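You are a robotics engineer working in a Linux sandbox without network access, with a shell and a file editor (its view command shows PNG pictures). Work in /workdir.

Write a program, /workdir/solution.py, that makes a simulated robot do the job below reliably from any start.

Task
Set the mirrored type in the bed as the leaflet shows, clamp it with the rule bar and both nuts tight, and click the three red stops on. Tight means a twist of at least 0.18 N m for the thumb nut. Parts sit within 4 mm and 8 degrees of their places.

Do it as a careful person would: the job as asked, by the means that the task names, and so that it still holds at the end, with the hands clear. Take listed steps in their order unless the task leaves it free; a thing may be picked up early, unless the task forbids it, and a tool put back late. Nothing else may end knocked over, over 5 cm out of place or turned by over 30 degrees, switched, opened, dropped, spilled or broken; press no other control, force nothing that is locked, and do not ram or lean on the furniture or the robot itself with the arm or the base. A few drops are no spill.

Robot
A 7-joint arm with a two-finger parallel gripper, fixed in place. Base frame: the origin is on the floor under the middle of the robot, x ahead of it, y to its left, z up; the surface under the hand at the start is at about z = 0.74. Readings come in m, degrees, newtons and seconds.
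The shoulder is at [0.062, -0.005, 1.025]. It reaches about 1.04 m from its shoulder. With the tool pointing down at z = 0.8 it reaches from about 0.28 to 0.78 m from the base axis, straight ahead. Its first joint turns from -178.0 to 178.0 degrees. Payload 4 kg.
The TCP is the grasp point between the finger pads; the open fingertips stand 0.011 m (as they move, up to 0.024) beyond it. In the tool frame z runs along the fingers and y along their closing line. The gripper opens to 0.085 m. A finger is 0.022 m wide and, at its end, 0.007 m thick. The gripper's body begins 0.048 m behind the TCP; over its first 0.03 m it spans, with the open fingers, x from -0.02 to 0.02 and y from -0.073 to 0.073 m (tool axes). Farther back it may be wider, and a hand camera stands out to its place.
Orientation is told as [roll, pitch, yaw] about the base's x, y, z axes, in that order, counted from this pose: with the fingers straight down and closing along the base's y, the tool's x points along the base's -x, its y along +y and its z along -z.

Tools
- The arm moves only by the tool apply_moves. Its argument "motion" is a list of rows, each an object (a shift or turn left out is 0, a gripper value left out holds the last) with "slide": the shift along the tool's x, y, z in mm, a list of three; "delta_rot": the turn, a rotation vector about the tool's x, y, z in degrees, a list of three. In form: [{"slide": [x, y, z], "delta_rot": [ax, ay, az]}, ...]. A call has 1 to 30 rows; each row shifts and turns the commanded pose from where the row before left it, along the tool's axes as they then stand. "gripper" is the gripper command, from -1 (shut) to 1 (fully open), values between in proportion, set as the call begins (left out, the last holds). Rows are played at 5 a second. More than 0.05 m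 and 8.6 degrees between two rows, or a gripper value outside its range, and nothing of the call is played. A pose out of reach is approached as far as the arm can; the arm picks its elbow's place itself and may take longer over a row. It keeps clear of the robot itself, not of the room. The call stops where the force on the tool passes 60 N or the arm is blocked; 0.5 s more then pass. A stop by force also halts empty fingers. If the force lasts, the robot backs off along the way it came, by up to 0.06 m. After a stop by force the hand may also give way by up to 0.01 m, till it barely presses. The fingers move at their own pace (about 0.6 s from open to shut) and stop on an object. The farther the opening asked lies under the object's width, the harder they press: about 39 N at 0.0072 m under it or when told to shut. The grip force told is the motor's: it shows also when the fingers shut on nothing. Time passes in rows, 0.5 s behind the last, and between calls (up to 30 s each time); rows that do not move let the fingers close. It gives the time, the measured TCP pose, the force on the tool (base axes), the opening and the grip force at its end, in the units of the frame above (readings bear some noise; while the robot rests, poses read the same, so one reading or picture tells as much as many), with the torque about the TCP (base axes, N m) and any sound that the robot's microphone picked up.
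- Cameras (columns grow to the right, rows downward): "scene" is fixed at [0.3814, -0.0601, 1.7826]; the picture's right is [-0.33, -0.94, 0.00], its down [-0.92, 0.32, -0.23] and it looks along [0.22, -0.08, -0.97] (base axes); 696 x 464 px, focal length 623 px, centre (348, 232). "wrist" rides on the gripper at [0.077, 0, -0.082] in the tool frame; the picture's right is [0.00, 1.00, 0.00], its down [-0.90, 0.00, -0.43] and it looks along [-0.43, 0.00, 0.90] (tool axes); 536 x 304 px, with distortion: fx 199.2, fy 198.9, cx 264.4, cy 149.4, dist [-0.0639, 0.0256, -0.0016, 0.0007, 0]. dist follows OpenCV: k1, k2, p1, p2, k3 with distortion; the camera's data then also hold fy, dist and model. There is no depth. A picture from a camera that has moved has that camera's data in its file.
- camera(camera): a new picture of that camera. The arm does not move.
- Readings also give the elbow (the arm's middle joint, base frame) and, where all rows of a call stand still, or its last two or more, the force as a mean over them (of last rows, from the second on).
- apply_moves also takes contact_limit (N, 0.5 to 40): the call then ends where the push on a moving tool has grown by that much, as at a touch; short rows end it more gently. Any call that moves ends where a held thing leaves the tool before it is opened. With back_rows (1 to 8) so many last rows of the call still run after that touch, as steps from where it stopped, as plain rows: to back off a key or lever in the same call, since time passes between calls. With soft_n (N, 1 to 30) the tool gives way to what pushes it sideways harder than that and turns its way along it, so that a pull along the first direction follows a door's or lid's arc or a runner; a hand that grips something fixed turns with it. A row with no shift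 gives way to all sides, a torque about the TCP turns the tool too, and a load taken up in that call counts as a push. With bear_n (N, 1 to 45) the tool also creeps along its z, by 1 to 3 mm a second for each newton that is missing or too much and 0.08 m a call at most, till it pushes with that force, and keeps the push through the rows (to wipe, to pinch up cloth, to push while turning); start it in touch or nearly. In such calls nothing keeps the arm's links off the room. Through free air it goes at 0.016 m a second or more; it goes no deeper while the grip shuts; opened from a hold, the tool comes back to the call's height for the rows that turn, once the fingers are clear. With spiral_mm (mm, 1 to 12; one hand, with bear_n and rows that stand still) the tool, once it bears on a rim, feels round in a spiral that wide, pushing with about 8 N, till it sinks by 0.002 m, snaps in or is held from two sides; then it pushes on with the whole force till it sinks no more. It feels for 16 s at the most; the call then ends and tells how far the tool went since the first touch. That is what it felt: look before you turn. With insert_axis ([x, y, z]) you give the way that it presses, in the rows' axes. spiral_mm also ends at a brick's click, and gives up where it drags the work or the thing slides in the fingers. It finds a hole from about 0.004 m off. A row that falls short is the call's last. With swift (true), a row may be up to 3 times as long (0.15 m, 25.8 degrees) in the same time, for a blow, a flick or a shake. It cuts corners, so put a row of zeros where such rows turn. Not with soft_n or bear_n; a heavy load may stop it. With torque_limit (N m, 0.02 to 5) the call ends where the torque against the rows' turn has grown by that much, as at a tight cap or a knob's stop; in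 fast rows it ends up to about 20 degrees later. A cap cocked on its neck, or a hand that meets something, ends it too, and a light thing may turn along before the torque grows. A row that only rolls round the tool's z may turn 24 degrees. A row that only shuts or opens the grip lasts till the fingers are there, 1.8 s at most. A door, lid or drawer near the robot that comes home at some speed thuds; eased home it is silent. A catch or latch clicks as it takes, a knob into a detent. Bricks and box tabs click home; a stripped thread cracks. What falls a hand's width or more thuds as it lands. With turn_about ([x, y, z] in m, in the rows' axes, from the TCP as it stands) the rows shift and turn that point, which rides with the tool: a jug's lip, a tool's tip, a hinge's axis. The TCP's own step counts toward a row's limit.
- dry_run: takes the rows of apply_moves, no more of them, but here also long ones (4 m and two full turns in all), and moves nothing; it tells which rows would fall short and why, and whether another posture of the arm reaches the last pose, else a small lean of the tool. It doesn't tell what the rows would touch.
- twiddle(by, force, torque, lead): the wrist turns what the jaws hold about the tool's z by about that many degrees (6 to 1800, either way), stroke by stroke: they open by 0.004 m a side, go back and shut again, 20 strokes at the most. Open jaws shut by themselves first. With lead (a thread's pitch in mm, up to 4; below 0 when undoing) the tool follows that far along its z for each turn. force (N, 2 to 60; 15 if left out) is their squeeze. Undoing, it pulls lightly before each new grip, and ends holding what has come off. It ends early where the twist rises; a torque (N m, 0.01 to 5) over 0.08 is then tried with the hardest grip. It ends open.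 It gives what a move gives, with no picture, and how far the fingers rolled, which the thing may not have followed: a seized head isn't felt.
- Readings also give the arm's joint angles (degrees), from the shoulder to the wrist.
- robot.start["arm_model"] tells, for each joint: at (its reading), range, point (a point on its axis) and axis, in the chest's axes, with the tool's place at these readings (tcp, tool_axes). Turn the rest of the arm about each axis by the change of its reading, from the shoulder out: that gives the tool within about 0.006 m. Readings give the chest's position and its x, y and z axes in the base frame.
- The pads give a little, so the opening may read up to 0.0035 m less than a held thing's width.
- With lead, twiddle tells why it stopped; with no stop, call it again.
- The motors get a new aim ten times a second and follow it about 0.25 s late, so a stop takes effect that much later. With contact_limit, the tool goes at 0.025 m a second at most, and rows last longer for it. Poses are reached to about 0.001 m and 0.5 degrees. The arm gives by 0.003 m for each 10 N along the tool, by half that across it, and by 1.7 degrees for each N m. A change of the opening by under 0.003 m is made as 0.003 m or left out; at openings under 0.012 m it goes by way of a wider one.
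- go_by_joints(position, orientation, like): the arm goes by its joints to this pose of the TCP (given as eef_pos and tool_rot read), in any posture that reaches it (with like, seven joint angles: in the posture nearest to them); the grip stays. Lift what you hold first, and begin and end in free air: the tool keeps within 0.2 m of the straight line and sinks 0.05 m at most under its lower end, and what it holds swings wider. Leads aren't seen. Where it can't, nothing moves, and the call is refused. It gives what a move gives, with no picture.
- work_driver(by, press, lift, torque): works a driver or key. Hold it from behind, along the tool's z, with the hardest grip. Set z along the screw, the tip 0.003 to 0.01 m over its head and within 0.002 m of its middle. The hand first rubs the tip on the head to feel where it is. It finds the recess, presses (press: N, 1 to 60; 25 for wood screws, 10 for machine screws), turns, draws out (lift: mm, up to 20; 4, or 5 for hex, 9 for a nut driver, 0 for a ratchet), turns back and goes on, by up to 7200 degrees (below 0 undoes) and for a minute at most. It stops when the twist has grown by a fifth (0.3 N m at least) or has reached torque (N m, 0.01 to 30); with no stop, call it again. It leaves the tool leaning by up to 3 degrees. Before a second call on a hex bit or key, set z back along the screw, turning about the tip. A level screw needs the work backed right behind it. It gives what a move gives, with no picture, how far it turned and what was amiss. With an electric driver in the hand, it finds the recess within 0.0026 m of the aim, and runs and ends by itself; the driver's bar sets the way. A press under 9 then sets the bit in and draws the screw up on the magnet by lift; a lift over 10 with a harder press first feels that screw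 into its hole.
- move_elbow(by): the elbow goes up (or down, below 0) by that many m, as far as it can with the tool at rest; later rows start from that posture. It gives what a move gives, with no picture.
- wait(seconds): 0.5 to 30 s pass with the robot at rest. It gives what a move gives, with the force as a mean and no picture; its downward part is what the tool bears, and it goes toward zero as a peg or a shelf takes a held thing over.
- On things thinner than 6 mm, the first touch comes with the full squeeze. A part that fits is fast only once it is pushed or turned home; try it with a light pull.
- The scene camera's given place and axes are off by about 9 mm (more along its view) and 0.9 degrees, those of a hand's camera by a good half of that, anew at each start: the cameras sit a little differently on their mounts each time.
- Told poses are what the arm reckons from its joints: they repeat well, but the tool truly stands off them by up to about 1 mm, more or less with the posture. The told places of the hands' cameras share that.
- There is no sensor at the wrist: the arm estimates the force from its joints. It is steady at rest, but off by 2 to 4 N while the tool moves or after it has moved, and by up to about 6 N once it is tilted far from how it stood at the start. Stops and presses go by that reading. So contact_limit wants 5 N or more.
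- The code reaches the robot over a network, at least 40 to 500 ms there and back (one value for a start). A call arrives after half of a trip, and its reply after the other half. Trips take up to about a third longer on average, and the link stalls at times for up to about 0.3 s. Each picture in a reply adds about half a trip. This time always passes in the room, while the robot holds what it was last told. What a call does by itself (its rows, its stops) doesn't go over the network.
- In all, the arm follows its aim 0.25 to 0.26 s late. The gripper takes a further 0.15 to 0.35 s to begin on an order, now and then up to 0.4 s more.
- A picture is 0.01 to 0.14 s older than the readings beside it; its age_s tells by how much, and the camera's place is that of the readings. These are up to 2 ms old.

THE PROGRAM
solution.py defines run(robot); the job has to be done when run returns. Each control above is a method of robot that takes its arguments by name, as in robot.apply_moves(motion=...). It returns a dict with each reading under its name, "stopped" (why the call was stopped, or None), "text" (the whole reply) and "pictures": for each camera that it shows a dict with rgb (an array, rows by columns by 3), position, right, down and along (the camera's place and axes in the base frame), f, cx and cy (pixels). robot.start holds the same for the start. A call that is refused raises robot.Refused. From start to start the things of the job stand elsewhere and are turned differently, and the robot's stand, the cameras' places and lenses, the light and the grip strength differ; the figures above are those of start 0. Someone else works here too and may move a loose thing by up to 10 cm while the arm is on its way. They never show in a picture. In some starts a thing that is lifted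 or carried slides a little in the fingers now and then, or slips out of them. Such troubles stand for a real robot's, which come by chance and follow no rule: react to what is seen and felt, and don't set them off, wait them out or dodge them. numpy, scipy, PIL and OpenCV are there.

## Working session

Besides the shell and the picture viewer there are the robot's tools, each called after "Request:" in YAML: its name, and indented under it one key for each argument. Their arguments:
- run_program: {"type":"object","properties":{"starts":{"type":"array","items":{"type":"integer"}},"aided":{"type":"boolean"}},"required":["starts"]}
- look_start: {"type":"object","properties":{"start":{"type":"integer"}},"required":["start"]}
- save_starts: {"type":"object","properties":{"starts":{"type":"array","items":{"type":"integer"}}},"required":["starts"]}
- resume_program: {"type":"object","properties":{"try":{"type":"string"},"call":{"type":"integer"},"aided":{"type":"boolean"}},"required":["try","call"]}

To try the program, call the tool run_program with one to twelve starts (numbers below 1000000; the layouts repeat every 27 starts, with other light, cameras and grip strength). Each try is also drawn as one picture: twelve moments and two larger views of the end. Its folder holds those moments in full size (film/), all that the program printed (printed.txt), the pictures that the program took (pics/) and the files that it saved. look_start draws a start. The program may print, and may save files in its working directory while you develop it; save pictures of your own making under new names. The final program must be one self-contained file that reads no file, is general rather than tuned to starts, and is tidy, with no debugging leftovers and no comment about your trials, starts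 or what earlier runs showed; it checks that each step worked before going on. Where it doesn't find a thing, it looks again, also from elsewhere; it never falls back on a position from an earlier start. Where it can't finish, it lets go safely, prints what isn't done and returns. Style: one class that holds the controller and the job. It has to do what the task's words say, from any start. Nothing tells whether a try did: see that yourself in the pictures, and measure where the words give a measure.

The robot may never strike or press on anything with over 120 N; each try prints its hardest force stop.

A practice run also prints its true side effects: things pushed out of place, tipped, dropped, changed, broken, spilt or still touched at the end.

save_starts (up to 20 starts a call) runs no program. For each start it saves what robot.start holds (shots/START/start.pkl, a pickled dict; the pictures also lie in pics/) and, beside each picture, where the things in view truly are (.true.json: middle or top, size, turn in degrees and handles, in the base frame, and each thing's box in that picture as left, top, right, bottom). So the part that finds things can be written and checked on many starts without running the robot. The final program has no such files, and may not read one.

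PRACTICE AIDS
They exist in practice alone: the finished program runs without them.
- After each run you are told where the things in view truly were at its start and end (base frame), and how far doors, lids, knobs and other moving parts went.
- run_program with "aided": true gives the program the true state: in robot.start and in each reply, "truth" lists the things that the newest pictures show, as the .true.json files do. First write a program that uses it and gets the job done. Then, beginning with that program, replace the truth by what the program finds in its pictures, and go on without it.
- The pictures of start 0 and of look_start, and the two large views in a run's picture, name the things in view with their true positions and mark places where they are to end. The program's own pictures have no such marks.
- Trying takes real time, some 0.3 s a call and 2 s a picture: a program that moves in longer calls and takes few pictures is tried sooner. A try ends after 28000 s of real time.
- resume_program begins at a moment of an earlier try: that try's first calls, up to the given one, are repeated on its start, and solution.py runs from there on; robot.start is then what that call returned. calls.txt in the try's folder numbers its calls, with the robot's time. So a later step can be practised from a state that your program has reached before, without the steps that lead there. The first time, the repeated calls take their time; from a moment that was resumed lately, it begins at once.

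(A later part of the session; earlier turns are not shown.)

Request:
run_program:
  starts: [82,83,84,85,87,90,91,93,95,98,100,102]

```text
start 82: the program ran to its end; ended at 1369 s after 585 calls; force stops 0; side effects: none; picture: runs/018_start82/film.png
truly, at the start (base frame, m): type bed middle [0.553, 0.125, 0.764], turned -90.0 degrees; letter n block middle [0.594, 0.38, 0.761], turned 141.0 degrees; letter i block middle [0.646, 0.289, 0.761], turned 95.0 degrees; letter g block middle [0.689, -0.149, 0.761], turned -136.0 degrees; letter h block middle [0.487, 0.294, 0.761], turned -90.0 degrees; letter t block middle [0.594, 0.464, 0.756], turned -9.0 degrees; star block middle [0.734, 0.322, 0.759], turned -93.0 degrees; letter o block middle [0.598, 0.285, 0.761], turned 2.0 degrees; letter w block middle [0.703, 0.378, 0.761], turned -136.0 degrees; letter l block middle [0.53, 0.469, 0.752], turned 155.0 degrees; moon block middle [0.477, 0.344, 0.761], turned 7.0 degrees; brass rule bar middle [0.739, 0.109, 0.758], turned -94.0 degrees; thumb nut middle [0.555, -0.105, 0.754], turned -82.0 degrees; thumb nut middle [0.464, -0.048, 0.754], turned 163.0 degrees; lay stop middle [0.501, -0.071, 0.756], turned -151.0 degrees; lay stop middle [0.55, -0.028, 0.756], turned 57.0 degrees
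truly, at the end (base frame, m): type bed middle [0.553, 0.124, 0.764], turned -90.0 degrees; letter n block middle [0.589, 0.081, 0.768], turned -90.0 degrees; letter i block middle [0.588, 0.1, 0.768], turned -90.0 degrees; letter g block middle [0.589, 0.119, 0.768], turned -90.0 degrees; letter h block middle [0.589, 0.143, 0.769], turned -90.0 degrees; letter t block middle [0.589, 0.167, 0.769], turned -90.0 degrees; star block middle [0.517, 0.076, 0.768], turned -90.0 degrees; letter o block middle [0.517, 0.098, 0.768], turned 90.0 degrees; letter w block middle [0.517, 0.128, 0.768], turned -90.0 degrees; letter l block middle [0.517, 0.155, 0.769], turned -90.0 degrees; moon block middle [0.517, 0.171, 0.769], turned -90.0 degrees; brass rule bar middle [0.554, 0.125, 0.771], turned 90.0 degrees; thumb nut middle [0.553, 0.216, 0.773], turned 73.0 degrees; thumb nut middle [0.553, 0.032, 0.773], turned -134.0 degrees; lay stop middle [0.501, -0.07, 0.756], turned -150.0 degrees; lay stop middle [0.55, -0.028, 0.756], turned 57.0 degrees
Stopped: the nuts did not come tight.
Not done: first stop not in place, second stop not in place, third stop not in place, nuts not tight

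start 83: the program ran to its end; ended at 1390 s after 590 calls; force stops 0; side effects: none; picture: runs/018_start83/film.png
truly, at the start (base frame, m): type bed middle [0.603, 0.125, 0.764], turned -90.0 degrees; letter n block middle [0.646, 0.345, 0.761], turned -90.0 degrees; letter i block middle [0.573, 0.305, 0.761], turned -2.0 degrees; letter g block middle [0.735, -0.211, 0.757], turned -37.0 degrees; letter h block middle [0.707, 0.345, 0.761], turned 18.0 degrees; letter t block middle [0.646, 0.29, 0.761], turned 90.0 degrees; star block middle [0.765, -0.031, 0.761], turned 63.0 degrees; letter o block middle [0.551, 0.463, 0.757], turned -44.0 degrees; letter w block middle [0.764, 0.418, 0.761], turned -78.0 degrees; letter l block middle [0.653, 0.426, 0.761], turned -117.0 degrees; moon block middle [0.519, 0.293, 0.761], turned 76.0 degrees; brass rule bar middle [0.805, 0.207, 0.749], turned -92.0 degrees; thumb nut middle [0.595, -0.066, 0.754], turned 140.0 degrees; thumb nut middle [0.691, -0.109, 0.754], turned -179.0 degrees; lay stop middle [0.522, -0.11, 0.756], turned 103.0 degrees; lay stop middle [0.658, -0.19, 0.756], turned 102.0 degrees
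truly, at the end (base frame, m): type bed middle [0.603, 0.125, 0.764], turned -90.0 degrees; letter n block middle [0.639, 0.082, 0.768], turned 90.0 degrees; letter i block middle [0.639, 0.101, 0.768], turned 90.0 degrees; letter g block middle [0.638, 0.12, 0.768], turned -90.0 degrees; letter h block middle [0.639, 0.144, 0.768], turned -90.0 degrees; letter t block middle [0.639, 0.168, 0.769], turned -90.0 degrees; star block middle [0.567, 0.077, 0.768], turned -90.0 degrees; letter o block middle [0.567, 0.099, 0.768], turned 90.0 degrees; letter w block middle [0.567, 0.129, 0.768], turned -90.0 degrees; letter l block middle [0.568, 0.156, 0.768], turned -90.0 degrees; moon block middle [0.567, 0.173, 0.769], turned -90.0 degrees; brass rule bar middle [0.603, 0.124, 0.771], turned 90.0 degrees; thumb nut middle [0.603, 0.217, 0.773], turned -19.0 degrees; thumb nut middle [0.602, 0.033, 0.773], turned -167.0 degrees; lay stop middle [0.522, -0.11, 0.756], turned 103.0 degrees; lay stop middle [0.659, -0.19, 0.756], turned 103.0 degrees
Stopped: the nuts did not come tight.
Not done: first stop not in place, second stop not in place, third stop not in place, nuts not tight

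start 84: the program ran to its end; ended at 1558 s after 608 calls; force stops 0; side effects: none; picture: runs/018_start84/film.png
truly, at the start (base frame, m): type bed middle [0.484, 0.119, 0.764], turned 8.0 degrees; letter n block middle [0.58, 0.286, 0.761], turned -142.0 degrees; letter i block middle [0.701, 0.374, 0.761], turned 2.0 degrees; letter g block middle [0.497, -0.078, 0.761], turned -180.0 degrees; letter h block middle [0.735, 0.478, 0.752], turned 178.0 degrees; letter t block middle [0.663, 0.384, 0.761], turned 160.0 degrees; star block middle [0.762, 0.213, 0.752], turned -125.0 degrees; letter o block middle [0.468, 0.298, 0.761], turned 110.0 degrees; letter w block middle [0.622, 0.467, 0.756], turned 58.0 degrees; letter l block middle [0.654, 0.322, 0.761], turned -159.0 degrees; moon block middle [0.493, 0.438, 0.761], turned -49.0 degrees; brass rule bar middle [0.732, 0.062, 0.762], turned -99.0 degrees; thumb nut middle [0.518, -0.127, 0.754], turned -102.0 degrees; thumb nut middle [0.65, -0.148, 0.754], turned -19.0 degrees; lay stop middle [0.632, 0.215, 0.756], turned -132.0 degrees; lay stop middle [0.651, -0.022, 0.756], turned 147.0 degrees
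truly, at the end (base frame, m): type bed middle [0.484, 0.119, 0.764], turned 8.0 degrees; letter n block middle [0.522, 0.161, 0.768], turned -172.0 degrees; letter i block middle [0.503, 0.158, 0.768], turned 8.0 degrees; letter g block middle [0.484, 0.156, 0.768], turned 8.0 degrees; letter h block middle [0.46, 0.152, 0.769], turned 8.0 degrees; letter t block middle [0.437, 0.149, 0.769], turned 8.0 degrees; star block middle [0.537, 0.091, 0.768], turned 8.0 degrees; letter o block middle [0.515, 0.088, 0.768], turned -172.0 degrees; letter w block middle [0.485, 0.084, 0.768], turned 8.0 degrees; letter l block middle [0.459, 0.08, 0.769], turned 8.0 degrees; moon block middle [0.443, 0.077, 0.769], turned 8.0 degrees; brass rule bar middle [0.484, 0.12, 0.771], turned 8.0 degrees; thumb nut middle [0.576, 0.132, 0.773], turned -141.0 degrees; thumb nut middle [0.393, 0.107, 0.773], turned -107.0 degrees; lay stop middle [0.633, 0.215, 0.756], turned -133.0 degrees; lay stop middle [0.652, -0.022, 0.756], turned 148.0 degrees
Stopped: the nuts did not come tight.
Not done: first stop not in place, second stop not in place, third stop not in place, nuts not tight

start 85: the program ran to its end; ended at 1483 s after 532 calls; force stops 0; side effects: none; picture: runs/018_start85/film.png
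truly, at the start (base frame, m): type bed middle [0.562, 0.039, 0.764], turned 100.0 degrees; letter n block middle [0.57, 0.371, 0.752], turned -76.0 degrees; letter i block middle [0.648, 0.314, 0.761], turned -106.0 degrees; letter g block middle [0.686, -0.252, 0.761], turned -91.0 degrees; letter h block middle [0.634, 0.223, 0.761], turned -89.0 degrees; letter t block middle [0.582, 0.295, 0.761], turned -91.0 degrees; star block middle [0.759, -0.004, 0.752], turned 177.0 degrees; letter o block middle [0.447, 0.23, 0.758], turned -128.0 degrees; letter w block middle [0.739, 0.343, 0.757], turned -162.0 degrees; letter l block middle [0.655, 0.369, 0.752], turned -142.0 degrees; moon block middle [0.642, 0.27, 0.761], turned -45.0 degrees; brass rule bar middle [0.701, 0.025, 0.766], turned -90.0 degrees; thumb nut middle [0.492, -0.285, 0.754], turned -106.0 degrees; thumb nut middle [0.466, -0.192, 0.754], turned 135.0 degrees; lay stop middle [0.534, -0.307, 0.747], turned -93.0 degrees; lay stop middle [0.607, -0.165, 0.756], turned -40.0 degrees
truly, at the end (base frame, m): type bed middle [0.562, 0.04, 0.764], turned 99.0 degrees; letter n block middle [0.52, 0.077, 0.768], turned -81.0 degrees; letter i block middle [0.523, 0.058, 0.768], turned -81.0 degrees; letter g block middle [0.526, 0.039, 0.768], turned 99.0 degrees; letter h block middle [0.53, 0.015, 0.768], turned -81.0 degrees; letter t block middle [0.533, -0.008, 0.769], turned 99.0 degrees; star block middle [0.59, 0.092, 0.768], turned 99.0 degrees; letter o block middle [0.593, 0.071, 0.768], turned 99.0 degrees; letter w block middle [0.598, 0.041, 0.768], turned 99.0 degrees; letter l block middle [0.602, 0.015, 0.769], turned 99.0 degrees; moon block middle [0.604, -0.001, 0.769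], turned 99.0 degrees; brass rule bar middle [0.561, 0.04, 0.771], turned 99.0 degrees; thumb nut middle [0.576, -0.051, 0.773], turned 137.0 degrees; thumb nut middle [0.548, 0.131, 0.773], turned 72.0 degrees; lay stop middle [0.534, -0.307, 0.747], turned -93.0 degrees; lay stop middle [0.607, -0.165, 0.756], turned -40.0 degrees
Stopped: the nuts did not come tight.
Not done: first stop not in place, second stop not in place, third stop not in place, nuts not tight

start 87: the program ran to its end; ended at 1790 s after 600 calls; force stops 0; side effects: none; picture: runs/018_start87/film.png
truly, at the start (base frame, m): type bed middle [0.461, 0.027, 0.764], turned -114.0 degrees; letter n block middle [0.699, 0.374, 0.752], turned 97.0 degrees; letter i block middle [0.463, 0.28, 0.761], turned 2.0 degrees; letter g block middle [0.477, -0.197, 0.761], turned -90.0 degrees; letter h block middle [0.647, 0.254, 0.761], turned 1.0 degrees; letter t block middle [0.572, 0.283, 0.761], turned 142.0 degrees; star block middle [0.725, 0.234, 0.761], turned -117.0 degrees; letter o block middle [0.524, 0.37, 0.752], turned 176.0 degrees; letter w block middle [0.588, 0.216, 0.761], turned 40.0 degrees; letter l block middle [0.591, 0.368, 0.749], turned 55.0 degrees; moon block middle [0.524, 0.222, 0.761], turned 119.0 degrees; brass rule bar middle [0.768, 0.052, 0.749], turned -100.0 degrees; thumb nut middle [0.606, -0.302, 0.751], turned -46.0 degrees; thumb nut middle [0.597, -0.22, 0.754], turned -128.0 degrees; lay stop middle [0.46, -0.15, 0.756], turned 108.0 degrees; lay stop middle [0.659, -0.168, 0.756], turned -172.0 degrees
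truly, at the end (base frame, m): type bed middle [0.461, 0.028, 0.764], turned -116.0 degrees; letter n block middle [0.473, -0.027, 0.768], turned -117.0 degrees; letter i block middle [0.482, -0.009, 0.768], turned 63.0 degrees; letter g block middle [0.49, 0.007, 0.768], turned -117.0 degrees; letter h block middle [0.501, 0.029, 0.769], turned 63.0 degrees; letter t block middle [0.512, 0.05, 0.769], turned -117.0 degrees; star block middle [0.407, 0.001, 0.768], turned -116.0 degrees; letter o block middle [0.417, 0.02, 0.768], turned -116.0 degrees; letter w block middle [0.431, 0.047, 0.768], turned -116.0 degrees; letter l block middle [0.442, 0.071, 0.768], turned -116.0 degrees; moon block middle [0.45, 0.086, 0.769], turned -116.0 degrees; brass rule bar middle [0.461, 0.027, 0.771], turned 63.0 degrees; thumb nut middle [0.419, -0.055, 0.773], turned -84.0 degrees; thumb nut middle [0.502, 0.11, 0.773], turned -63.0 degrees; lay stop middle [0.442, -0.147, 0.747], turned -173.0 degrees; lay stop middle [0.655, -0.167, 0.756], turned 178.0 degrees
Stopped: the nuts did not come tight.
Not done: first stop not in place, second stop not in place, third stop not in place, nuts not tight

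start 90: the program ran to its end; ended at 1638 s after 586 calls; force stops 0; side effects: none; picture: runs/018_start90/film.png
truly, at the start (base frame, m): type bed middle [0.508, 0.159, 0.764], turned -172.0 degrees; letter n block middle [0.595, 0.52, 0.752], turned -180.0 degrees; letter i block middle [0.513, 0.45, 0.761], turned -90.0 degrees; letter g block middle [0.647, -0.06, 0.761], turned 148.0 degrees; letter h block middle [0.647, 0.396, 0.761], turned -150.0 degrees; letter t block middle [0.596, 0.34, 0.761], turned 90.0 degrees; star block middle [0.679, 0.055, 0.761], turned -132.0 degrees; letter o block middle [0.45, 0.343, 0.758], turned 149.0 degrees; letter w block middle [0.671, 0.512, 0.757], turned -168.0 degrees; letter l block middle [0.578, 0.434, 0.761], turned 106.0 degrees; moon block middle [0.43, 0.425, 0.747], turned 166.0 degrees; brass rule bar middle [0.741, -0.002, 0.754], turned 88.0 degrees; thumb nut middle [0.565, -0.052, 0.754], turned 145.0 degrees; thumb nut middle [0.47, -0.085, 0.754], turned -26.0 degrees; lay stop middle [0.472, 0.013, 0.756], turned -168.0 degrees; lay stop middle [0.552, 0.002, 0.756], turned 142.0 degrees
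truly, at the end (base frame, m): type bed middle [0.508, 0.161, 0.764], turned -174.0 degrees; letter n block middle [0.469, 0.121, 0.768], turned 6.0 degrees; letter i block middle [0.489, 0.123, 0.768], turned -174.0 degrees; letter g block middle [0.507, 0.125, 0.768], turned -174.0 degrees; letter h block middle [0.531, 0.128, 0.768], turned -174.0 degrees; letter t block middle [0.555, 0.13, 0.769], turned -174.0 degrees; star block middle [0.457, 0.192, 0.768], turned -174.0 degrees; letter o block middle [0.479, 0.194, 0.768], turned 6.0 degrees; letter w block middle [0.509, 0.197, 0.768], turned -174.0 degrees; letter l block middle [0.536, 0.2, 0.769], turned -174.0 degrees; moon block middle [0.552, 0.202, 0.769], turned -174.0 degrees; brass rule bar middle [0.508, 0.161, 0.771], turned -174.0 degrees; thumb nut middle [0.599, 0.171, 0.773], turned 67.0 degrees; thumb nut middle [0.416, 0.151, 0.773], turned 149.0 degrees; lay stop middle [0.471, 0.015, 0.756], turned -167.0 degrees; lay stop middle [0.552, 0.002, 0.756], turned 141.0 degrees
Stopped: the nuts did not come tight.
Not done: first stop not in place, second stop not in place, third stop not in place, nuts not tight

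start 91: the program ran to its end; ended at 1875 s after 868 calls; force stops 0; side effects: none; picture: runs/018_start91/film.png
truly, at the start (base frame, m): type bed middle [0.534, -0.048, 0.764], turned 1.0 degrees; letter n block middle [0.655, 0.231, 0.761], turned 13.0 degrees; letter i block middle [0.603, 0.315, 0.752], turned -104.0 degrees; letter g block middle [0.585, -0.323, 0.761], turned -35.0 degrees; letter h block middle [0.478, 0.185, 0.752], turned 167.0 degrees; letter t block middle [0.515, 0.097, 0.761], turned 141.0 degrees; star block middle [0.759, 0.152, 0.761], turned -156.0 degrees; letter o block middle [0.663, 0.312, 0.752], turned -99.0 degrees; letter w block middle [0.785, 0.233, 0.759], turned -93.0 degrees; letter l block middle [0.699, 0.252, 0.761], turned 8.0 degrees; moon block middle [0.538, 0.324, 0.747], turned -41.0 degrees; brass rule bar middle [0.775, 0.004, 0.764], turned -111.0 degrees; thumb nut middle [0.677, -0.32, 0.754], turned 58.0 degrees; thumb nut middle [0.634, -0.169, 0.754], turned -92.0 degrees; lay stop middle [0.497, -0.204, 0.747], turned -162.0 degrees; lay stop middle [0.624, -0.212, 0.756], turned -51.0 degrees
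truly, at the end (base frame, m): type bed middle [0.536, -0.048, 0.764], turned 1.0 degrees; letter n block middle [0.578, -0.011, 0.768], turned 1.0 degrees; letter i block middle [0.559, -0.012, 0.768], turned -179.0 degrees; letter g block middle [0.54, -0.012, 0.768], turned 1.0 degrees; letter h block middle [0.516, -0.013, 0.768], turned 1.0 degrees; letter t block middle [0.492, -0.013, 0.769], turned 1.0 degrees; star block middle [0.585, -0.083, 0.768], turned 1.0 degrees; letter o block middle [0.563, -0.083, 0.768], turned 1.0 degrees; letter w block middle [0.532, -0.084, 0.768], turned 1.0 degrees; letter l block middle [0.506, -0.084, 0.768], turned 1.0 degrees; moon block middle [0.489, -0.085, 0.769], turned 1.0 degrees; brass rule bar middle [0.536, -0.047, 0.771], turned -179.0 degrees; thumb nut middle [0.628, -0.046, 0.773], turned 33.0 degrees; thumb nut middle [0.444, -0.05, 0.773], turned -81.0 degrees; lay stop middle [0.573, -0.119, 0.772], turned 14.0 degrees; lay stop middle [0.501, -0.121, 0.772], turned 82.0 degrees
The type is set and clamped, and the stops are on.

start 93: the program ran to its end; ended at 1684 s after 656 calls; force stops 0; side effects: none; picture: runs/018_start93/film.png
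truly, at the start (base frame, m): type bed middle [0.553, 0.125, 0.764], turned -90.0 degrees; letter n block middle [0.516, 0.365, 0.761], turned -20.0 degrees; letter i block middle [0.716, 0.475, 0.752], turned 167.0 degrees; letter g block middle [0.604, -0.04, 0.761], turned 161.0 degrees; letter h block middle [0.547, 0.47, 0.752], turned 84.0 degrees; letter t block middle [0.617, 0.47, 0.752], turned 94.0 degrees; star block middle [0.767, 0.103, 0.752], turned 75.0 degrees; letter o block middle [0.634, 0.339, 0.761], turned -52.0 degrees; letter w block middle [0.699, 0.359, 0.761], turned -16.0 degrees; letter l block middle [0.641, 0.409, 0.761], turned 170.0 degrees; moon block middle [0.459, 0.386, 0.761], turned -156.0 degrees; brass rule bar middle [0.701, 0.125, 0.766], turned -90.0 degrees; thumb nut middle [0.542, -0.025, 0.754], turned -68.0 degrees; thumb nut middle [0.452, -0.029, 0.752], turned -82.0 degrees; lay stop middle [0.664, -0.057, 0.756], turned 83.0 degrees; lay stop middle [0.534, -0.13, 0.756], turned 176.0 degrees
truly, at the end (base frame, m): type bed middle [0.552, 0.126, 0.764], turned -91.0 degrees; letter n block middle [0.587, 0.083, 0.768], turned -91.0 degrees; letter i block middle [0.588, 0.102, 0.768], turned 89.0 degrees; letter g block middle [0.588, 0.121, 0.768], turned -91.0 degrees; letter h block middle [0.588, 0.145, 0.768], turned -91.0 degrees; letter t block middle [0.589, 0.169, 0.769], turned -91.0 degrees; star block middle [0.515, 0.079, 0.768], turned -91.0 degrees; letter o block middle [0.516, 0.101, 0.768], turned -91.0 degrees; letter w block middle [0.516, 0.131, 0.768], turned -91.0 degrees; letter l block middle [0.516, 0.158, 0.769], turned -91.0 degrees; moon block middle [0.517, 0.174, 0.769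], turned -91.0 degrees; brass rule bar middle [0.552, 0.127, 0.771], turned 89.0 degrees; thumb nut middle [0.554, 0.218, 0.773], turned 107.0 degrees; thumb nut middle [0.551, 0.034, 0.773], turned 145.0 degrees; lay stop middle [0.663, -0.056, 0.756], turned 127.0 degrees; lay stop middle [0.534, -0.133, 0.756], turned -106.0 degrees
Stopped: the nuts did not come tight.
Not done: first stop not in place, second stop not in place, third stop not in place, nuts not tight

start 95: the program ran to its end; ended at 1742 s after 629 calls; force stops 0; side effects: none; picture: runs/018_start95/film.png
truly, at the start (base frame, m): type bed middle [0.492, 0.134, 0.764], turned 178.0 degrees; letter n block middle [0.594, 0.459, 0.761], turned 149.0 degrees; letter i block middle [0.586, 0.523, 0.752], turned -159.0 degrees; letter g block middle [0.667, -0.169, 0.755], turned -132.0 degrees; letter h block middle [0.547, 0.381, 0.761], turned -34.0 degrees; letter t block middle [0.48, 0.4, 0.761], turned -23.0 degrees; star block middle [0.782, 0.349, 0.752], turned 159.0 degrees; letter o block middle [0.525, 0.271, 0.761], turned 96.0 degrees; letter w block middle [0.687, 0.484, 0.761], turned 7.0 degrees; letter l block middle [0.642, 0.332, 0.761], turned 15.0 degrees; moon block middle [0.506, 0.521, 0.747], turned 100.0 degrees; brass rule bar middle [0.747, -0.002, 0.755], turned 75.0 degrees; thumb nut middle [0.546, -0.041, 0.754], turned -168.0 degrees; thumb nut middle [0.549, -0.155, 0.75], turned -103.0 degrees; lay stop middle [0.553, -0.081, 0.756], turned 95.0 degrees; lay stop middle [0.615, -0.172, 0.747], turned 163.0 degrees
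truly, at the end (base frame, m): type bed middle [0.492, 0.135, 0.764], turned 177.0 degrees; letter n block middle [0.447, 0.101, 0.768], turned 177.0 degrees; letter i block middle [0.466, 0.1, 0.768], turned -3.0 degrees; letter g block middle [0.484, 0.099, 0.768], turned 177.0 degrees; letter h block middle [0.509, 0.098, 0.769], turned -3.0 degrees; letter t block middle [0.532, 0.097, 0.769], turned 177.0 degrees; star block middle [0.446, 0.173, 0.768], turned 177.0 degrees; letter o block middle [0.467, 0.172, 0.768], turned -3.0 degrees; letter w block middle [0.498, 0.17, 0.768], turned 177.0 degrees; letter l block middle [0.524, 0.169, 0.769], turned 177.0 degrees; moon block middle [0.541, 0.168, 0.769], turned 177.0 degrees; brass rule bar middle [0.492, 0.134, 0.771], turned -3.0 degrees; thumb nut middle [0.583, 0.13, 0.773], turned -157.0 degrees; thumb nut middle [0.4, 0.14, 0.773], turned -124.0 degrees; lay stop middle [0.553, -0.081, 0.756], turned 95.0 degrees; lay stop middle [0.615, -0.172, 0.747], turned 163.0 degrees
Stopped: the nuts did not come tight.
Not done: first stop not in place, second stop not in place, third stop not in place, nuts not tight

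start 98: the program ran to its end; ended at 1387 s after 559 calls; force stops 0; side effects: none; picture: runs/018_start98/film.png
truly, at the start (base frame, m): type bed middle [0.459, 0.124, 0.764], turned -39.0 degrees; letter n block middle [0.745, 0.371, 0.756], turned -9.0 degrees; letter i block middle [0.555, 0.468, 0.752], turned 106.0 degrees; letter g block middle [0.673, -0.189, 0.761], turned 159.0 degrees; letter h block middle [0.647, 0.223, 0.761], turned -171.0 degrees; letter t block middle [0.61, 0.357, 0.761], turned -37.0 degrees; star block middle [0.762, 0.283, 0.752], turned 70.0 degrees; letter o block middle [0.677, 0.349, 0.761], turned -2.0 degrees; letter w block middle [0.714, 0.458, 0.757], turned 173.0 degrees; letter l block middle [0.644, 0.274, 0.761], turned 97.0 degrees; moon block middle [0.529, 0.313, 0.761], turned 104.0 degrees; brass rule bar middle [0.719, 0.06, 0.766], turned -80.0 degrees; thumb nut middle [0.581, -0.072, 0.754], turned 152.0 degrees; thumb nut middle [0.586, -0.211, 0.745], turned 26.0 degrees; lay stop middle [0.563, -0.128, 0.756], turned -156.0 degrees; lay stop middle [0.502, -0.17, 0.756], turned -101.0 degrees
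truly, at the end (base frame, m): type bed middle [0.461, 0.124, 0.764], turned -41.0 degrees; letter n block middle [0.517, 0.123, 0.768], turned 139.0 degrees; letter i block middle [0.502, 0.136, 0.768], turned 139.0 degrees; letter g block middle [0.488, 0.148, 0.768], turned -41.0 degrees; letter h block middle [0.469, 0.163, 0.768], turned 139.0 degrees; letter t block middle [0.451, 0.179, 0.768], turned -41.0 degrees; star block middle [0.474, 0.066, 0.768], turned -40.0 degrees; letter o block middle [0.458, 0.08, 0.768], turned -40.0 degrees; letter w block middle [0.435, 0.099, 0.768], turned -40.0 degrees; letter l block middle [0.415, 0.117, 0.768], turned -40.0 degrees; moon block middle [0.402, 0.127, 0.768], turned -40.0 degrees; brass rule bar middle [0.462, 0.124, 0.771], turned -41.0 degrees; thumb nut middle [0.391, 0.183, 0.773], turned -153.0 degrees; thumb nut middle [0.531, 0.064, 0.773], turned 44.0 degrees; lay stop middle [0.563, -0.129, 0.756], turned -157.0 degrees; lay stop middle [0.502, -0.17, 0.756], turned -101.0 degrees
Stopped: the nuts did not come tight.
Not done: first stop not in place, second stop not in place, third stop not in place, nuts not tight

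start 100: the program ran to its end; ended at 2140 s after 818 calls; force stops 0; side effects: none; picture: runs/018_start100/film.png
truly, at the start (base frame, m): type bed middle [0.553, 0.075, 0.764], turned -90.0 degrees; letter n block middle [0.643, 0.422, 0.752], turned 94.0 degrees; letter i block middle [0.558, 0.424, 0.752], turned 60.0 degrees; letter g block middle [0.695, -0.266, 0.752], turned -81.0 degrees; letter h block middle [0.708, 0.308, 0.761], turned 81.0 degrees; letter t block middle [0.534, 0.245, 0.761], turned -45.0 degrees; star block middle [0.752, 0.237, 0.748], turned -32.0 degrees; letter o block middle [0.533, 0.374, 0.761], turned 101.0 degrees; letter w block middle [0.65, 0.287, 0.761], turned 8.0 degrees; letter l block middle [0.592, 0.284, 0.761], turned 41.0 degrees; moon block middle [0.447, 0.336, 0.758], turned -99.0 degrees; brass rule bar middle [0.756, 0.079, 0.749], turned -92.0 degrees; thumb nut middle [0.66, -0.193, 0.754], turned -41.0 degrees; thumb nut middle [0.642, -0.137, 0.754], turned 115.0 degrees; lay stop middle [0.52, -0.273, 0.747], turned 82.0 degrees; lay stop middle [0.629, -0.267, 0.747], turned 175.0 degrees
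truly, at the end (base frame, m): type bed middle [0.553, 0.075, 0.764], turned -91.0 degrees; letter n block middle [0.588, 0.032, 0.768], turned -91.0 degrees; letter i block middle [0.588, 0.052, 0.768], turned 89.0 degrees; letter g block middle [0.589, 0.07, 0.769], turned -91.0 degrees; letter h block middle [0.589, 0.095, 0.769], turned -91.0 degrees; letter t block middle [0.589, 0.118, 0.769], turned -91.0 degrees; star block middle [0.517, 0.028, 0.768], turned -91.0 degrees; letter o block middle [0.517, 0.05, 0.768], turned 89.0 degrees; letter w block middle [0.518, 0.08, 0.769], turned -91.0 degrees; letter l block middle [0.518, 0.107, 0.769], turned -91.0 degrees; moon block middle [0.517, 0.123, 0.769], turned -91.0 degrees; brass rule bar middle [0.554, 0.075, 0.771], turned 89.0 degrees; thumb nut middle [0.554, 0.167, 0.774], turned -80.0 degrees; thumb nut middle [0.552, -0.017, 0.773], turned -76.0 degrees; lay stop middle [0.52, -0.273, 0.747], turned 82.0 degrees; lay stop middle [0.629, -0.267, 0.747], turned 175.0 degrees
Stopped: the nuts did not come tight.
Not done: first stop not in place, second stop not in place, third stop not in place, nuts not tight

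start 102: the program ran to its end; ended at 1868 s after 662 calls; force stops 0; side effects: none; picture: runs/018_start102/film.png
truly, at the start (base frame, m): type bed middle [0.603, -0.125, 0.764], turned -90.0 degrees; letter n block middle [0.727, 0.096, 0.761], turned 76.0 degrees; letter i block middle [0.53, 0.112, 0.761], turned 93.0 degrees; letter g block middle [0.566, -0.474, 0.752], turned 64.0 degrees; letter h block middle [0.792, 0.202, 0.752], turned 5.0 degrees; letter t block middle [0.552, 0.221, 0.752], turned -49.0 degrees; star block middle [0.824, 0.025, 0.752], turned -115.0 degrees; letter o block middle [0.599, 0.04, 0.761], turned 154.0 degrees; letter w block middle [0.7, 0.159, 0.761], turned 145.0 degrees; letter l block middle [0.62, 0.175, 0.761], turned -6.0 degrees; moon block middle [0.492, 0.026, 0.747], turned 6.0 degrees; brass rule bar middle [0.768, -0.164, 0.766], turned -92.0 degrees; thumb nut middle [0.681, -0.28, 0.754], turned -71.0 degrees; thumb nut middle [0.689, -0.45, 0.752], turned 70.0 degrees; lay stop middle [0.616, -0.462, 0.747], turned -34.0 degrees; lay stop middle [0.638, -0.271, 0.756], turned -124.0 degrees
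truly, at the end (base frame, m): type bed middle [0.603, -0.126, 0.764], turned -91.0 degrees; letter n block middle [0.638, -0.169, 0.768], turned -91.0 degrees; letter i block middle [0.638, -0.15, 0.768], turned 89.0 degrees; letter g block middle [0.639, -0.131, 0.768], turned -91.0 degrees; letter h block middle [0.639, -0.107, 0.769], turned -91.0 degrees; letter t block middle [0.639, -0.083, 0.769], turned -91.0 degrees; star block middle [0.567, -0.173, 0.768], turned -91.0 degrees; letter o block middle [0.567, -0.151, 0.768], turned -91.0 degrees; letter w block middle [0.568, -0.121, 0.768], turned -91.0 degrees; letter l block middle [0.568, -0.094, 0.769], turned -91.0 degrees; moon block middle [0.568, -0.078, 0.769], turned -91.0 degrees; brass rule bar middle [0.604, -0.125, 0.771], turned -91.0 degrees; thumb nut middle [0.604, -0.034, 0.773], turned 91.0 degrees; thumb nut middle [0.602, -0.218, 0.773], turned -132.0 degrees; lay stop middle [0.616, -0.462, 0.747], turned -34.0 degrees; lay stop middle [0.638, -0.27, 0.756], turned -123.0 degrees
Stopped: the nuts did not come tight.
Not done: first stop not in place, second stop not in place, third stop not in place, nuts not tight
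```

```bash
cd /workdir/runs; for d in 018_*; do echo -n "$d: "; grep '^twiddle 540' $d/dbg.txt | sed 's/.*\] //' | awk '{printf "%s%s ", $1, ($2=="the"?"*":"-"$2)}'; echo; done; grep -A40 'DONE second nut' 018_start82/dbg.txt | cut -c1-150 | head -16
```

```text
018_start100: 444.0* 402.0* 296.0* 411.0-it 267.0* 118.0* 540.0-None 456.0-None 419.0* 464.0* 540.0-None 287.0* 
018_start102: 373.0* 187.0* 540.0-None 540.0-None 281.0-it 540.0-None 281.0-it 540.0-None 281.0-it 540.0-None 540.0-None 540.0-None 
018_start82: 355.0* 187.0* 130.0* 540.0-None 37.0* 445.0-None 130.0* 177.0* 37.0* 85.0* 130.0* 177.0* 
018_start83: 365.0* 158.0* 21.0* 192.0* 22.0* 11.0* 71.0* 11.0* 71.0* 193.0* 224.0* 11.0* 
018_start84: 330.0* 194.0* 312.0* 27.0* 54.0* 224.0* 54.0* 277.0* 312.0* 289.0* 540.0-None 248.0-it 
018_start85: 366.0* 201.0* 224.0* 212.0* 21.0* 540.0-None 21.0* 540.0-None 290.0* 11.0* 21.0* 540.0-None 
018_start87: 370.0* 179.0* 264.0* 239.0* 427.0-None 507.0-None 427.0-None 540.0-None 428.0-None 514.0* 427.0-None 540.0-None 
018_start90: 382.0* 164.0* 327.0-None 380.0* 45.0* 437.0-None 467.0-None 429.0* 540.0-None 44.0* 437.0-None 
018_start91: 390.0* 181.0* 133.0* 223.0* 213.0* 1.0* 48.0* 1.0* 
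018_start93: 384.0* 166.0* 233.0* 446.0-None 198.0* 485.0-None 44.0* 21.0* 282.0* 203.0* 234.0* 202.0* 
018_start95: 366.0* 195.0* 283.0-it 540.0-None 135.0* 412.0-it 135.0* 121.0* 169.0-it 540.0-None 540.0-None 540.0-None 
018_start98: 342.0* 155.0* 274.0* 540.0-None 220.0* 12.0* 485.0* 223.0* 2.0* 11.0* 220.0* 
DONE second nut 949.7
sits first nut [ 0.32 -0.04  0.31 -0.04 -0.31  0.24] nut [552.1  31.8 772.8] y-90 t0 p4.0 s0.64 m0.21 n79
twiddle 540 0.225 [92.26  0.37 32.82] 355.0 the twist at the wrist rose to the torque asked for None
sits second nut [ 0.16 -0.62  0.17 -0.62  0.05  0.23] nut [552.4 215.6 772.7] y-60 t1 p4.1 s0.66 m0.18 n79
twiddle 540 0.225 [-91.34  -0.26  33.16] 187.0 the twist at the wrist rose to the torque asked for None
sits first nut [ 0.52  0.34 -0.13  0.   -0.09  0.23] nut [552.5  31.6 772.3] y-90 t0 p4.3 s0.68 m0.19 n79
twiddle 540 0.45 [91.26 -0.03 33.72] 130.0 the twist at the wrist rose to the torque asked for None
sits second nut [-0.06 -0.   -0.1   0.39  0.38  0.24] nut [552.7 216.1 772.4] y-60 t1 p4.1 s0.66 m0.18 n79
twiddle 540 0.45 [-92.55   1.03  33.36] 540.0 None None
sits first nut [ 0.22  0.18 -0.17  0.48 -0.09  0.41] nut [552.3  31.9 772.3] y-90 t0 p4.0 s0.64 m0.19 n79
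twiddle 540 0.45 [92.36 -0.03 33.92] 37.0 the twist at the wrist rose to the torque asked for None
sits second nut [-0.07  0.15 -0.15 -0.16 -0.29  0.27] nut [552.9 216.2 772.4] y-60 t0 p3.6 s0.62 m0.08 n73
twiddle 540 0.45 [-91.75   0.34  33.86] 445.0 None None
sits first nut [ 0.23  0.07 -0.07  0.38 -0.42  0.18] nut [552.2  31.9 772.4] y-90 t1 p3.9 s0.64 m0.11 n79
twiddle 540 0.45 [92.36  0.27 33.92] 130.0 the twist at the wrist rose to the torque asked for None
sits second nut [ 0.25  0.24 -0.25  0.16  0.45  0.36] nut [553.1 215.9 772.3] y-60 t1 p3.8 s0.64 m0.09 n69
```

```bash
cd /workdir/runs; grep -h '^twiddle' 018_*/dbg.txt | sed 's/.*\] [0-9.]* //' | sort | uniq -c; for d in 018_*; do echo "== $d"; grep -v '^peak\|^locate\|^hover\|^closed\|^twiddle\|^sits\|^bed \|^held\|^lowered\|^DONE\|^put\|^calib\|^leaflet\|^sweep\|^survey\|^bar \|^doubt' $d/dbg.txt | sed 's/np.float[0-9]*//g; s/array//' | cut -c1-110 | grep -v '^regrasp . \|^regrasp star\|^regrasp moon'; done
```

```text
     98 None None
      1 it turns too hard, or the strokes slip, at about 0.33 N m None
      1 it turns too hard, or the strokes slip, at about 0.35 N m None
      2 it turns too hard, or the strokes slip, at about 0.36 N m None
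      1 it turns too hard, or the strokes slip, at about 0.40 N m None
      2 it turns too hard, or the strokes slip, at about 0.41 N m None
      1 it turns too hard, or the strokes slip, at about 0.43 N m None
      1 the arm has no room for the strokes None
      1 the grip shut on nothing None
      6 the jaws are shut, and hold nothing None
     94 the twist at the wrist rose to the torque asked for None
== 018_start100
seek G [ 694.65 -266.21  740.4 ]
seek G [ 694.52 -265.84  740.4 ]
seek G [ 694.14 -266.58  740.4 ]
seek G [ 694.38 -266.1   740.4 ]
seek G [ 694.34 -265.7   740.4 ]
seek G [ 694.27 -266.17  740.4 ]
seek G [ 694.37 -265.94  740.4 ]
seek G [ 694.33 -265.75  740.4 ]
spiral [-0.72 -1.02  0.62 -0.38  0.7  -0.19] stopped in row 3: it sank and bears again, or is held from two si
== 018_start102
seek H [792.36 201.3  740.11]
dropped moon 0.0 None
seek moon [574.95 -56.1  740.11]
regrasp rule bar ((2.1), 5, (15.0), ([613., 100., 749.]), (0.0))
regrasp first nut ((2.8), 25, (21.0), ([ 478., -395.,  740.]), (0.0))
== 018_start82
regrasp rule bar ((2.8), (27.33058716893609), (2.0), ([520., 348., 755.]), (20.0))
seek rule bar [517.92 349.68 739.01]
== 018_start83
spiral [-0.46 -1.14 -0.03 -1.1   0.8  -0.11] stopped in row 3: it sank and bears again, or is held from two si
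regrasp rule bar ((4.3), 5, (18.0), ([569., 350., 750.]), (0.0))
== 018_start84
regrasp rule bar ((2.7), (27.33058716893609), (4.0), ([521., 333., 755.]), (20.0))
regrasp rule bar ((2.9), (27.33058716893609), (15.0), ([518., 332., 755.]), (20.0))
regrasp rule bar ((2.8), (26.964389813827076), (13.0), ([518., 332., 755.]), (20.0))
seek rule bar [517.98 334.42 739.49]
== 018_start85
== 018_start87
regrasp first nut ((2.0), 25, (16.0), ([ 488., -259.,  749.]), (0.0))
dropped first nut 0.0 None
seek first nut [ 482.26 -240.34  739.81]
== 018_start90
regrasp rule bar ((4.9), 5, (4.0), ([668.,  -5., 749.]), (0.0))
== 018_start91
dropped H 0.0 None
seek H [571.22 171.06 738.77]
regrasp rule bar ((5.2), 5, (58.0), ([598., 155., 748.]), (0.0))
bore 0.0012539625 0.2 stop [ 718.5 -247.1  757.4] y161 t91 p4.5 s0.63 m0.00 n121
regrasp first stop ((3.1), 13.8, (59.0), ([ 553., -310.,  748.]), (0.0))
spiral [-2.91  0.47  2.12 -0.    0.31  0.2 ] stopped in row 3: it sank and bears again, or is held from two si
click snap 20 [-6.7 -0.8 33.3] [-3.61  0.04  9.05 -0.1   0.91  0.2 ]
bore 0.55443305 -0.0045301914 stop [ 625.  -213.3  756.5] y-40 t92 p4.4 s0.60 m0.00 n134
regrasp second stop ((4.0), 13.8, (32.0), ([ 613., -250.,  748.]), (0.0))
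spiral [-1.31 -0.49  1.62 -0.52  0.88 -0.68] None
click snap 6 [-5.6  4.3 17.5] [-0.99 -0.48  2.51  0.1   0.18  0.81]
bore 0.60737944 -0.080924034 stop [ 498.9 -204.9  747.3] y15 t90 p7.4 s0.84 m0.00 n135
regrasp third stop ((2.7), 20.5, (45.0), ([ 531., -244.,  755.]), (90.0))
regrasp third stop ((0.9), 13.8, (0.0), ([ 537., -240.,  755.]), (90.0))
regrasp third stop ((3.6), 13.8, (30.0), ([ 538., -250.,  748.]), (0.0))
click snap 10 [-3.8 -2.8 16.5] [-1.41 -0.01  2.61 -0.2  -0.14  0.11]
== 018_start93
spiral [ 0.97  0.39  0.08  0.24  0.24 -1.24] None
regrasp first nut ((3.0), 25, (11.0), ([488., 350., 749.]), (0.0))
regrasp first nut ((3.0), 25, (11.0), ([488., 350., 749.]), (0.0))
== 018_start95
regrasp rule bar ((2.5), 5, (29.0), ([517., 340., 749.]), (0.0))
== 018_start98
```

```bash
cd /workdir/runs; grep -n ' G ' 018_start100/dbg.txt | sed 's/np.float[0-9]*//g; s/array//' | cut -c1-190 | head -14; echo; grep -A45 'regrasp first nut' 018_start87/dbg.txt | grep -v '^peak' | sed 's/np.float[0-9]*//g; s/array//' | cut -c1-150 | head -34; echo; grep -A14 'regrasp first stop' 018_start91/dbg.txt | cut -c1-150
```

```text
12:doubt G [ 694.3 -266.4  752.5] y119 t89 p7.6 s0.60 m0.54 n463 h[0.16 0.48] | G [ 694.3 -266.4  752.5] y119 t89 p7.6 s0.60 m0.54 n463 h[0.16 0.48] | G [ 694.2 -266.4  752.5] y-64 t89 p7.2 
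13:peak [ 675. -263.  756.] 0.279 G [ 694.6 -266.2  752.9] y-65 t92 p7.9 s0.61 m0.56 n456 h[0.16 0.47] | G [ 694.7 -266.2  752.8] y112 t92 p7.5 s0.59 m0.50 n469 h[0.16 0.47]
43:regrasp G ((1.8), 42, (13.0), ([ 406., -322.,  752.]), (90.0))
44:hover G [-0.97 -0.01  0.1   0.01  2.21  0.23] 0 G [ 694.7 -266.3  752.3] y70 t90 p1.8 s0.42 m0.00 n73
45:seek G [ 694.65 -266.21  740.4 ]
46:doubt G [ 694.6 -266.3  752.4] y160 t90 p8.7 s0.68 m0.64 n382 h[0.15 0.45] | G [ 694.6 -266.3  752.4] y-16 t90 p8.7 s0.68 m0.64 n384 h[0.15 0.45] | O [ 694.7 -266.4  751.1] y141 t89 p8.3 
47:peak [ 708. -262.  756.] 0.229 G [ 694.5 -265.8  751.9] y-62 t92 p8.3 s0.65 m0.53 n408 h[0.15 0.44] | G [ 694.5 -265.9  751.9] y-63 t92 p8.3 s0.65 m0.53 n408 h[0.15 0.44]
48:regrasp G ((1.8), 42, (13.0), ([ 406., -322.,  752.]), (90.0))
49:hover G [-0.41 -0.12  0.41 -0.13  2.4   0.16] 0 G [ 694.7 -266.2  751.9] y66 t89 p2.2 s0.46 m0.00 n73
50:seek G [ 694.52 -265.84  740.4 ]
52:peak [ 710. -261.  756.] 0.226 G [ 694.1 -266.6  752.4] y-29 t90 p8.9 s0.65 m0.60 n476 h[0.15 0.44] | G [ 694.1 -266.6  752.4] y-23 t90 p8.9 s0.65 m0.60 n476 h[0.15 0.44]
53:regrasp G ((1.8), 42, (15.0), ([ 406., -322.,  752.]), (90.0))
54:hover G [-0.31 -0.75 -0.39  0.2   1.25  0.17] 0 G [ 694.9 -266.1  752.3] y89 t89 p2.1 s0.45 m0.00 n73
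55:seek G [ 694.14 -266.58  740.4 ]

regrasp first nut ((2.0), 25, (16.0), ([ 488., -259.,  749.]), (0.0))
hover first nut [-0.69  0.24  0.26  0.3   0.45  0.12] 0 nut [ 606.5 -302.2  751.1] y91 t30 p4.2 s0.68 m0.69 n77
closed [-0.05 -0.77  0.11  0.22 -0.03  0.1 ] 23.0 25
held [ 0.53 -0.12 -0.78 -0.55  0.03  0.17] nut [ 488.4 -259.5  784.1] y40 t0 p3.8 s0.66 m0.25 n61
put -0.1 [-1.8 -1.4  1. ]
hover first nut [ 0.22 -0.24  0.42  0.31  0.43 -0.21] 0 nut [ 488.5 -259.5  754.5] y40 t1 p5.5 s0.80 m0.71 n80
closed [-0.07 -0.21 -0.2   0.1   0.1  -0.2 ] 24.8 25
dropped first nut 0.0 None
seek first nut [ 482.26 -240.34  739.81]
hover first nut [-0.98  0.07 -0.31  0.15  2.39 -0.09] 0 nut [ 488.8 -257.1  754.5] y114 t1 p5.6 s0.81 m0.71 n79
closed [ 0.31  0.13 -0.05  0.01 -0.08  0.19] 24.8 25
held [-0.16  0.05 -0.43  0.    2.94 -0.  ] nut [422.5 -56.  797.2] y-115 t3 p4.7 s0.72 m0.63 n79
bed [-0.14  0.53 -0.02  0.    0.   -0.  ] 0.79 84
lowered 0.6 [-0.55 -0.71 -0.6  -0.26 -0.01  0.29] [-1.6 -0.1  3. ]
twiddle 1080 0.3 [90.93 -0.53 37.45] 1010.0 None None
twiddle 898.0 0.3 [91.69 -0.52 35.65] 898.0 None None
sits first nut [-0.29 -0.35  0.05  0.23  0.25 -0.06] nut [422.3 -56.2 773.1] y-115 t0 p4.1 s0.65 m0.35 n80
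DONE first nut 870.3
hover second nut [-0.19  0.21  0.27 -0.16  0.78 -0.1 ] 0 nut [ 597.5 -219.4  754.5] y-27 t1 p5.4 s0.79 m0.69 n80
closed [ 0.16  0.48  0.45  0.2  -0.02 -0.05] 24.8 25
held [-0.55 -0.03 -0.13 -0.    0.92  0.  ] nut [498.5 111.2 796.8] y35 t1 p5.1 s0.76 m0.64 n80
bed [-0.11 -1.07  0.   -0.   -0.   -0.11] 0.72 129
lowered 0.9 [-0.1  -0.02 -0.94  0.09  0.03 -0.12] [-2.  -1.5  2. ]
twiddle 1080 0.3 [-91.99  -1.26  36.12] 950.0 None None
twiddle 958.0 0.3 [-91.97  -0.81  34.42] 900.0 None None
twiddle 58.0 0.3 [-91.93  -0.9   34.22] 58.0 None None
sits second nut [-0.3   0.63  0.35  0.17 -0.17  0.09] nut [498.2 111.2 773.5] y35 t0 p3.4 s0.58 m0.36 n80
DONE second nut 1047.3
sits first nut [-0.21 -0.02  0.62  0.35 -0.18 -0.21] nut [422.2 -56.1 773.7] y-115 t0 p4.7 s0.72 m0.40 n80
twiddle 540 0.225 [91.87 -0.07 31.65] 370.0 the twist at the wrist rose to the torque asked for None
sits second nut [ 0.17  0.46  0.35 -0.34 -0.07  0.24] nut [498.7 111.4 773.5] y36 t0 p5.2 s0.77 m0.38 n79
twiddle 540 0.225 [-92.55  -0.75  33.62] 179.0 the twist at the wrist rose to the torque asked for None
sits first nut [-0.1   0.13  0.22  0.55 -0.27 -0.25] nut [422.2 -56.3 773.3] y-115 t1 p4.9 s0.74 m0.36 n80
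twiddle 540 0.45 [91.71 -0.69 33.15] 264.0 the twist at the wrist rose to the torque asked for None

regrasp first stop (np.float64(3.1), 13.8, np.float64(59.0), array([ 553., -310.,  748.]), np.float64(0.0))
hover first stop [-0.48 -0.62 -0.27 -0.81 -2.04  0.05] 0 stop [ 718.7 -247.6  756.5] y171 t91 p5.1 s0.79 m0.00 n67
closed [-0.62 -0.41  0.02  0.28  0.03  0.01] 13.6 13.8
held [ 0.35  0.09  0.41  0.72 -0.05  0.1 ] stop [ 553.  -311.1  788.3] y-120 t1 p4.0 s0.68 m0.00 n63
put 2.3 [-0.4  0.2  5.3]
hover first stop [-1.47 -0.3   0.6   1.28 -1.64 -0.04] 0 stop [ 554.7 -308.6  758.6] y-120 t2 p5.0 s0.79 m0.00 n66
closed [ 0.22 -0.33  0.   -0.2  -0.    0.2 ] 13.6 13.8
held [-1.07  0.27  0.23 -0.04 -2.54 -0.  ] stop [457.3   6.4 797.4] y1 t3 p3.9 s0.70 m0.00 n54
bed [ 0.26  0.96  0.12 -0.    0.   -0.14] 0.54 136
lowered 7.8 [-0.31 -0.47 -7.8  -0.   -0.09  0.2 ] [ 0.5 -0.4  1.4]
spiral [-2.91  0.47  2.12 -0.    0.31  0.2 ] stopped in row 3: it sank and bears again, or is held from two sides; the commanded pose is now the measu
click snap 20 [-6.7 -0.8 33.3] [-3.61  0.04  9.05 -0.1   0.91  0.2 ]
sits first stop [ 0.23  0.71 -0.2  -0.38 -0.44  0.04] stop [458.5   6.5 771.7] y1 t1 p5.2 s0.82 m0.00 n66
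DONE first stop 1616.2
bore 0.55443305 -0.0045301914 stop [ 625.  -213.3  756.5] y-40 t92 p4.4 s0.60 m0.00 n134
```

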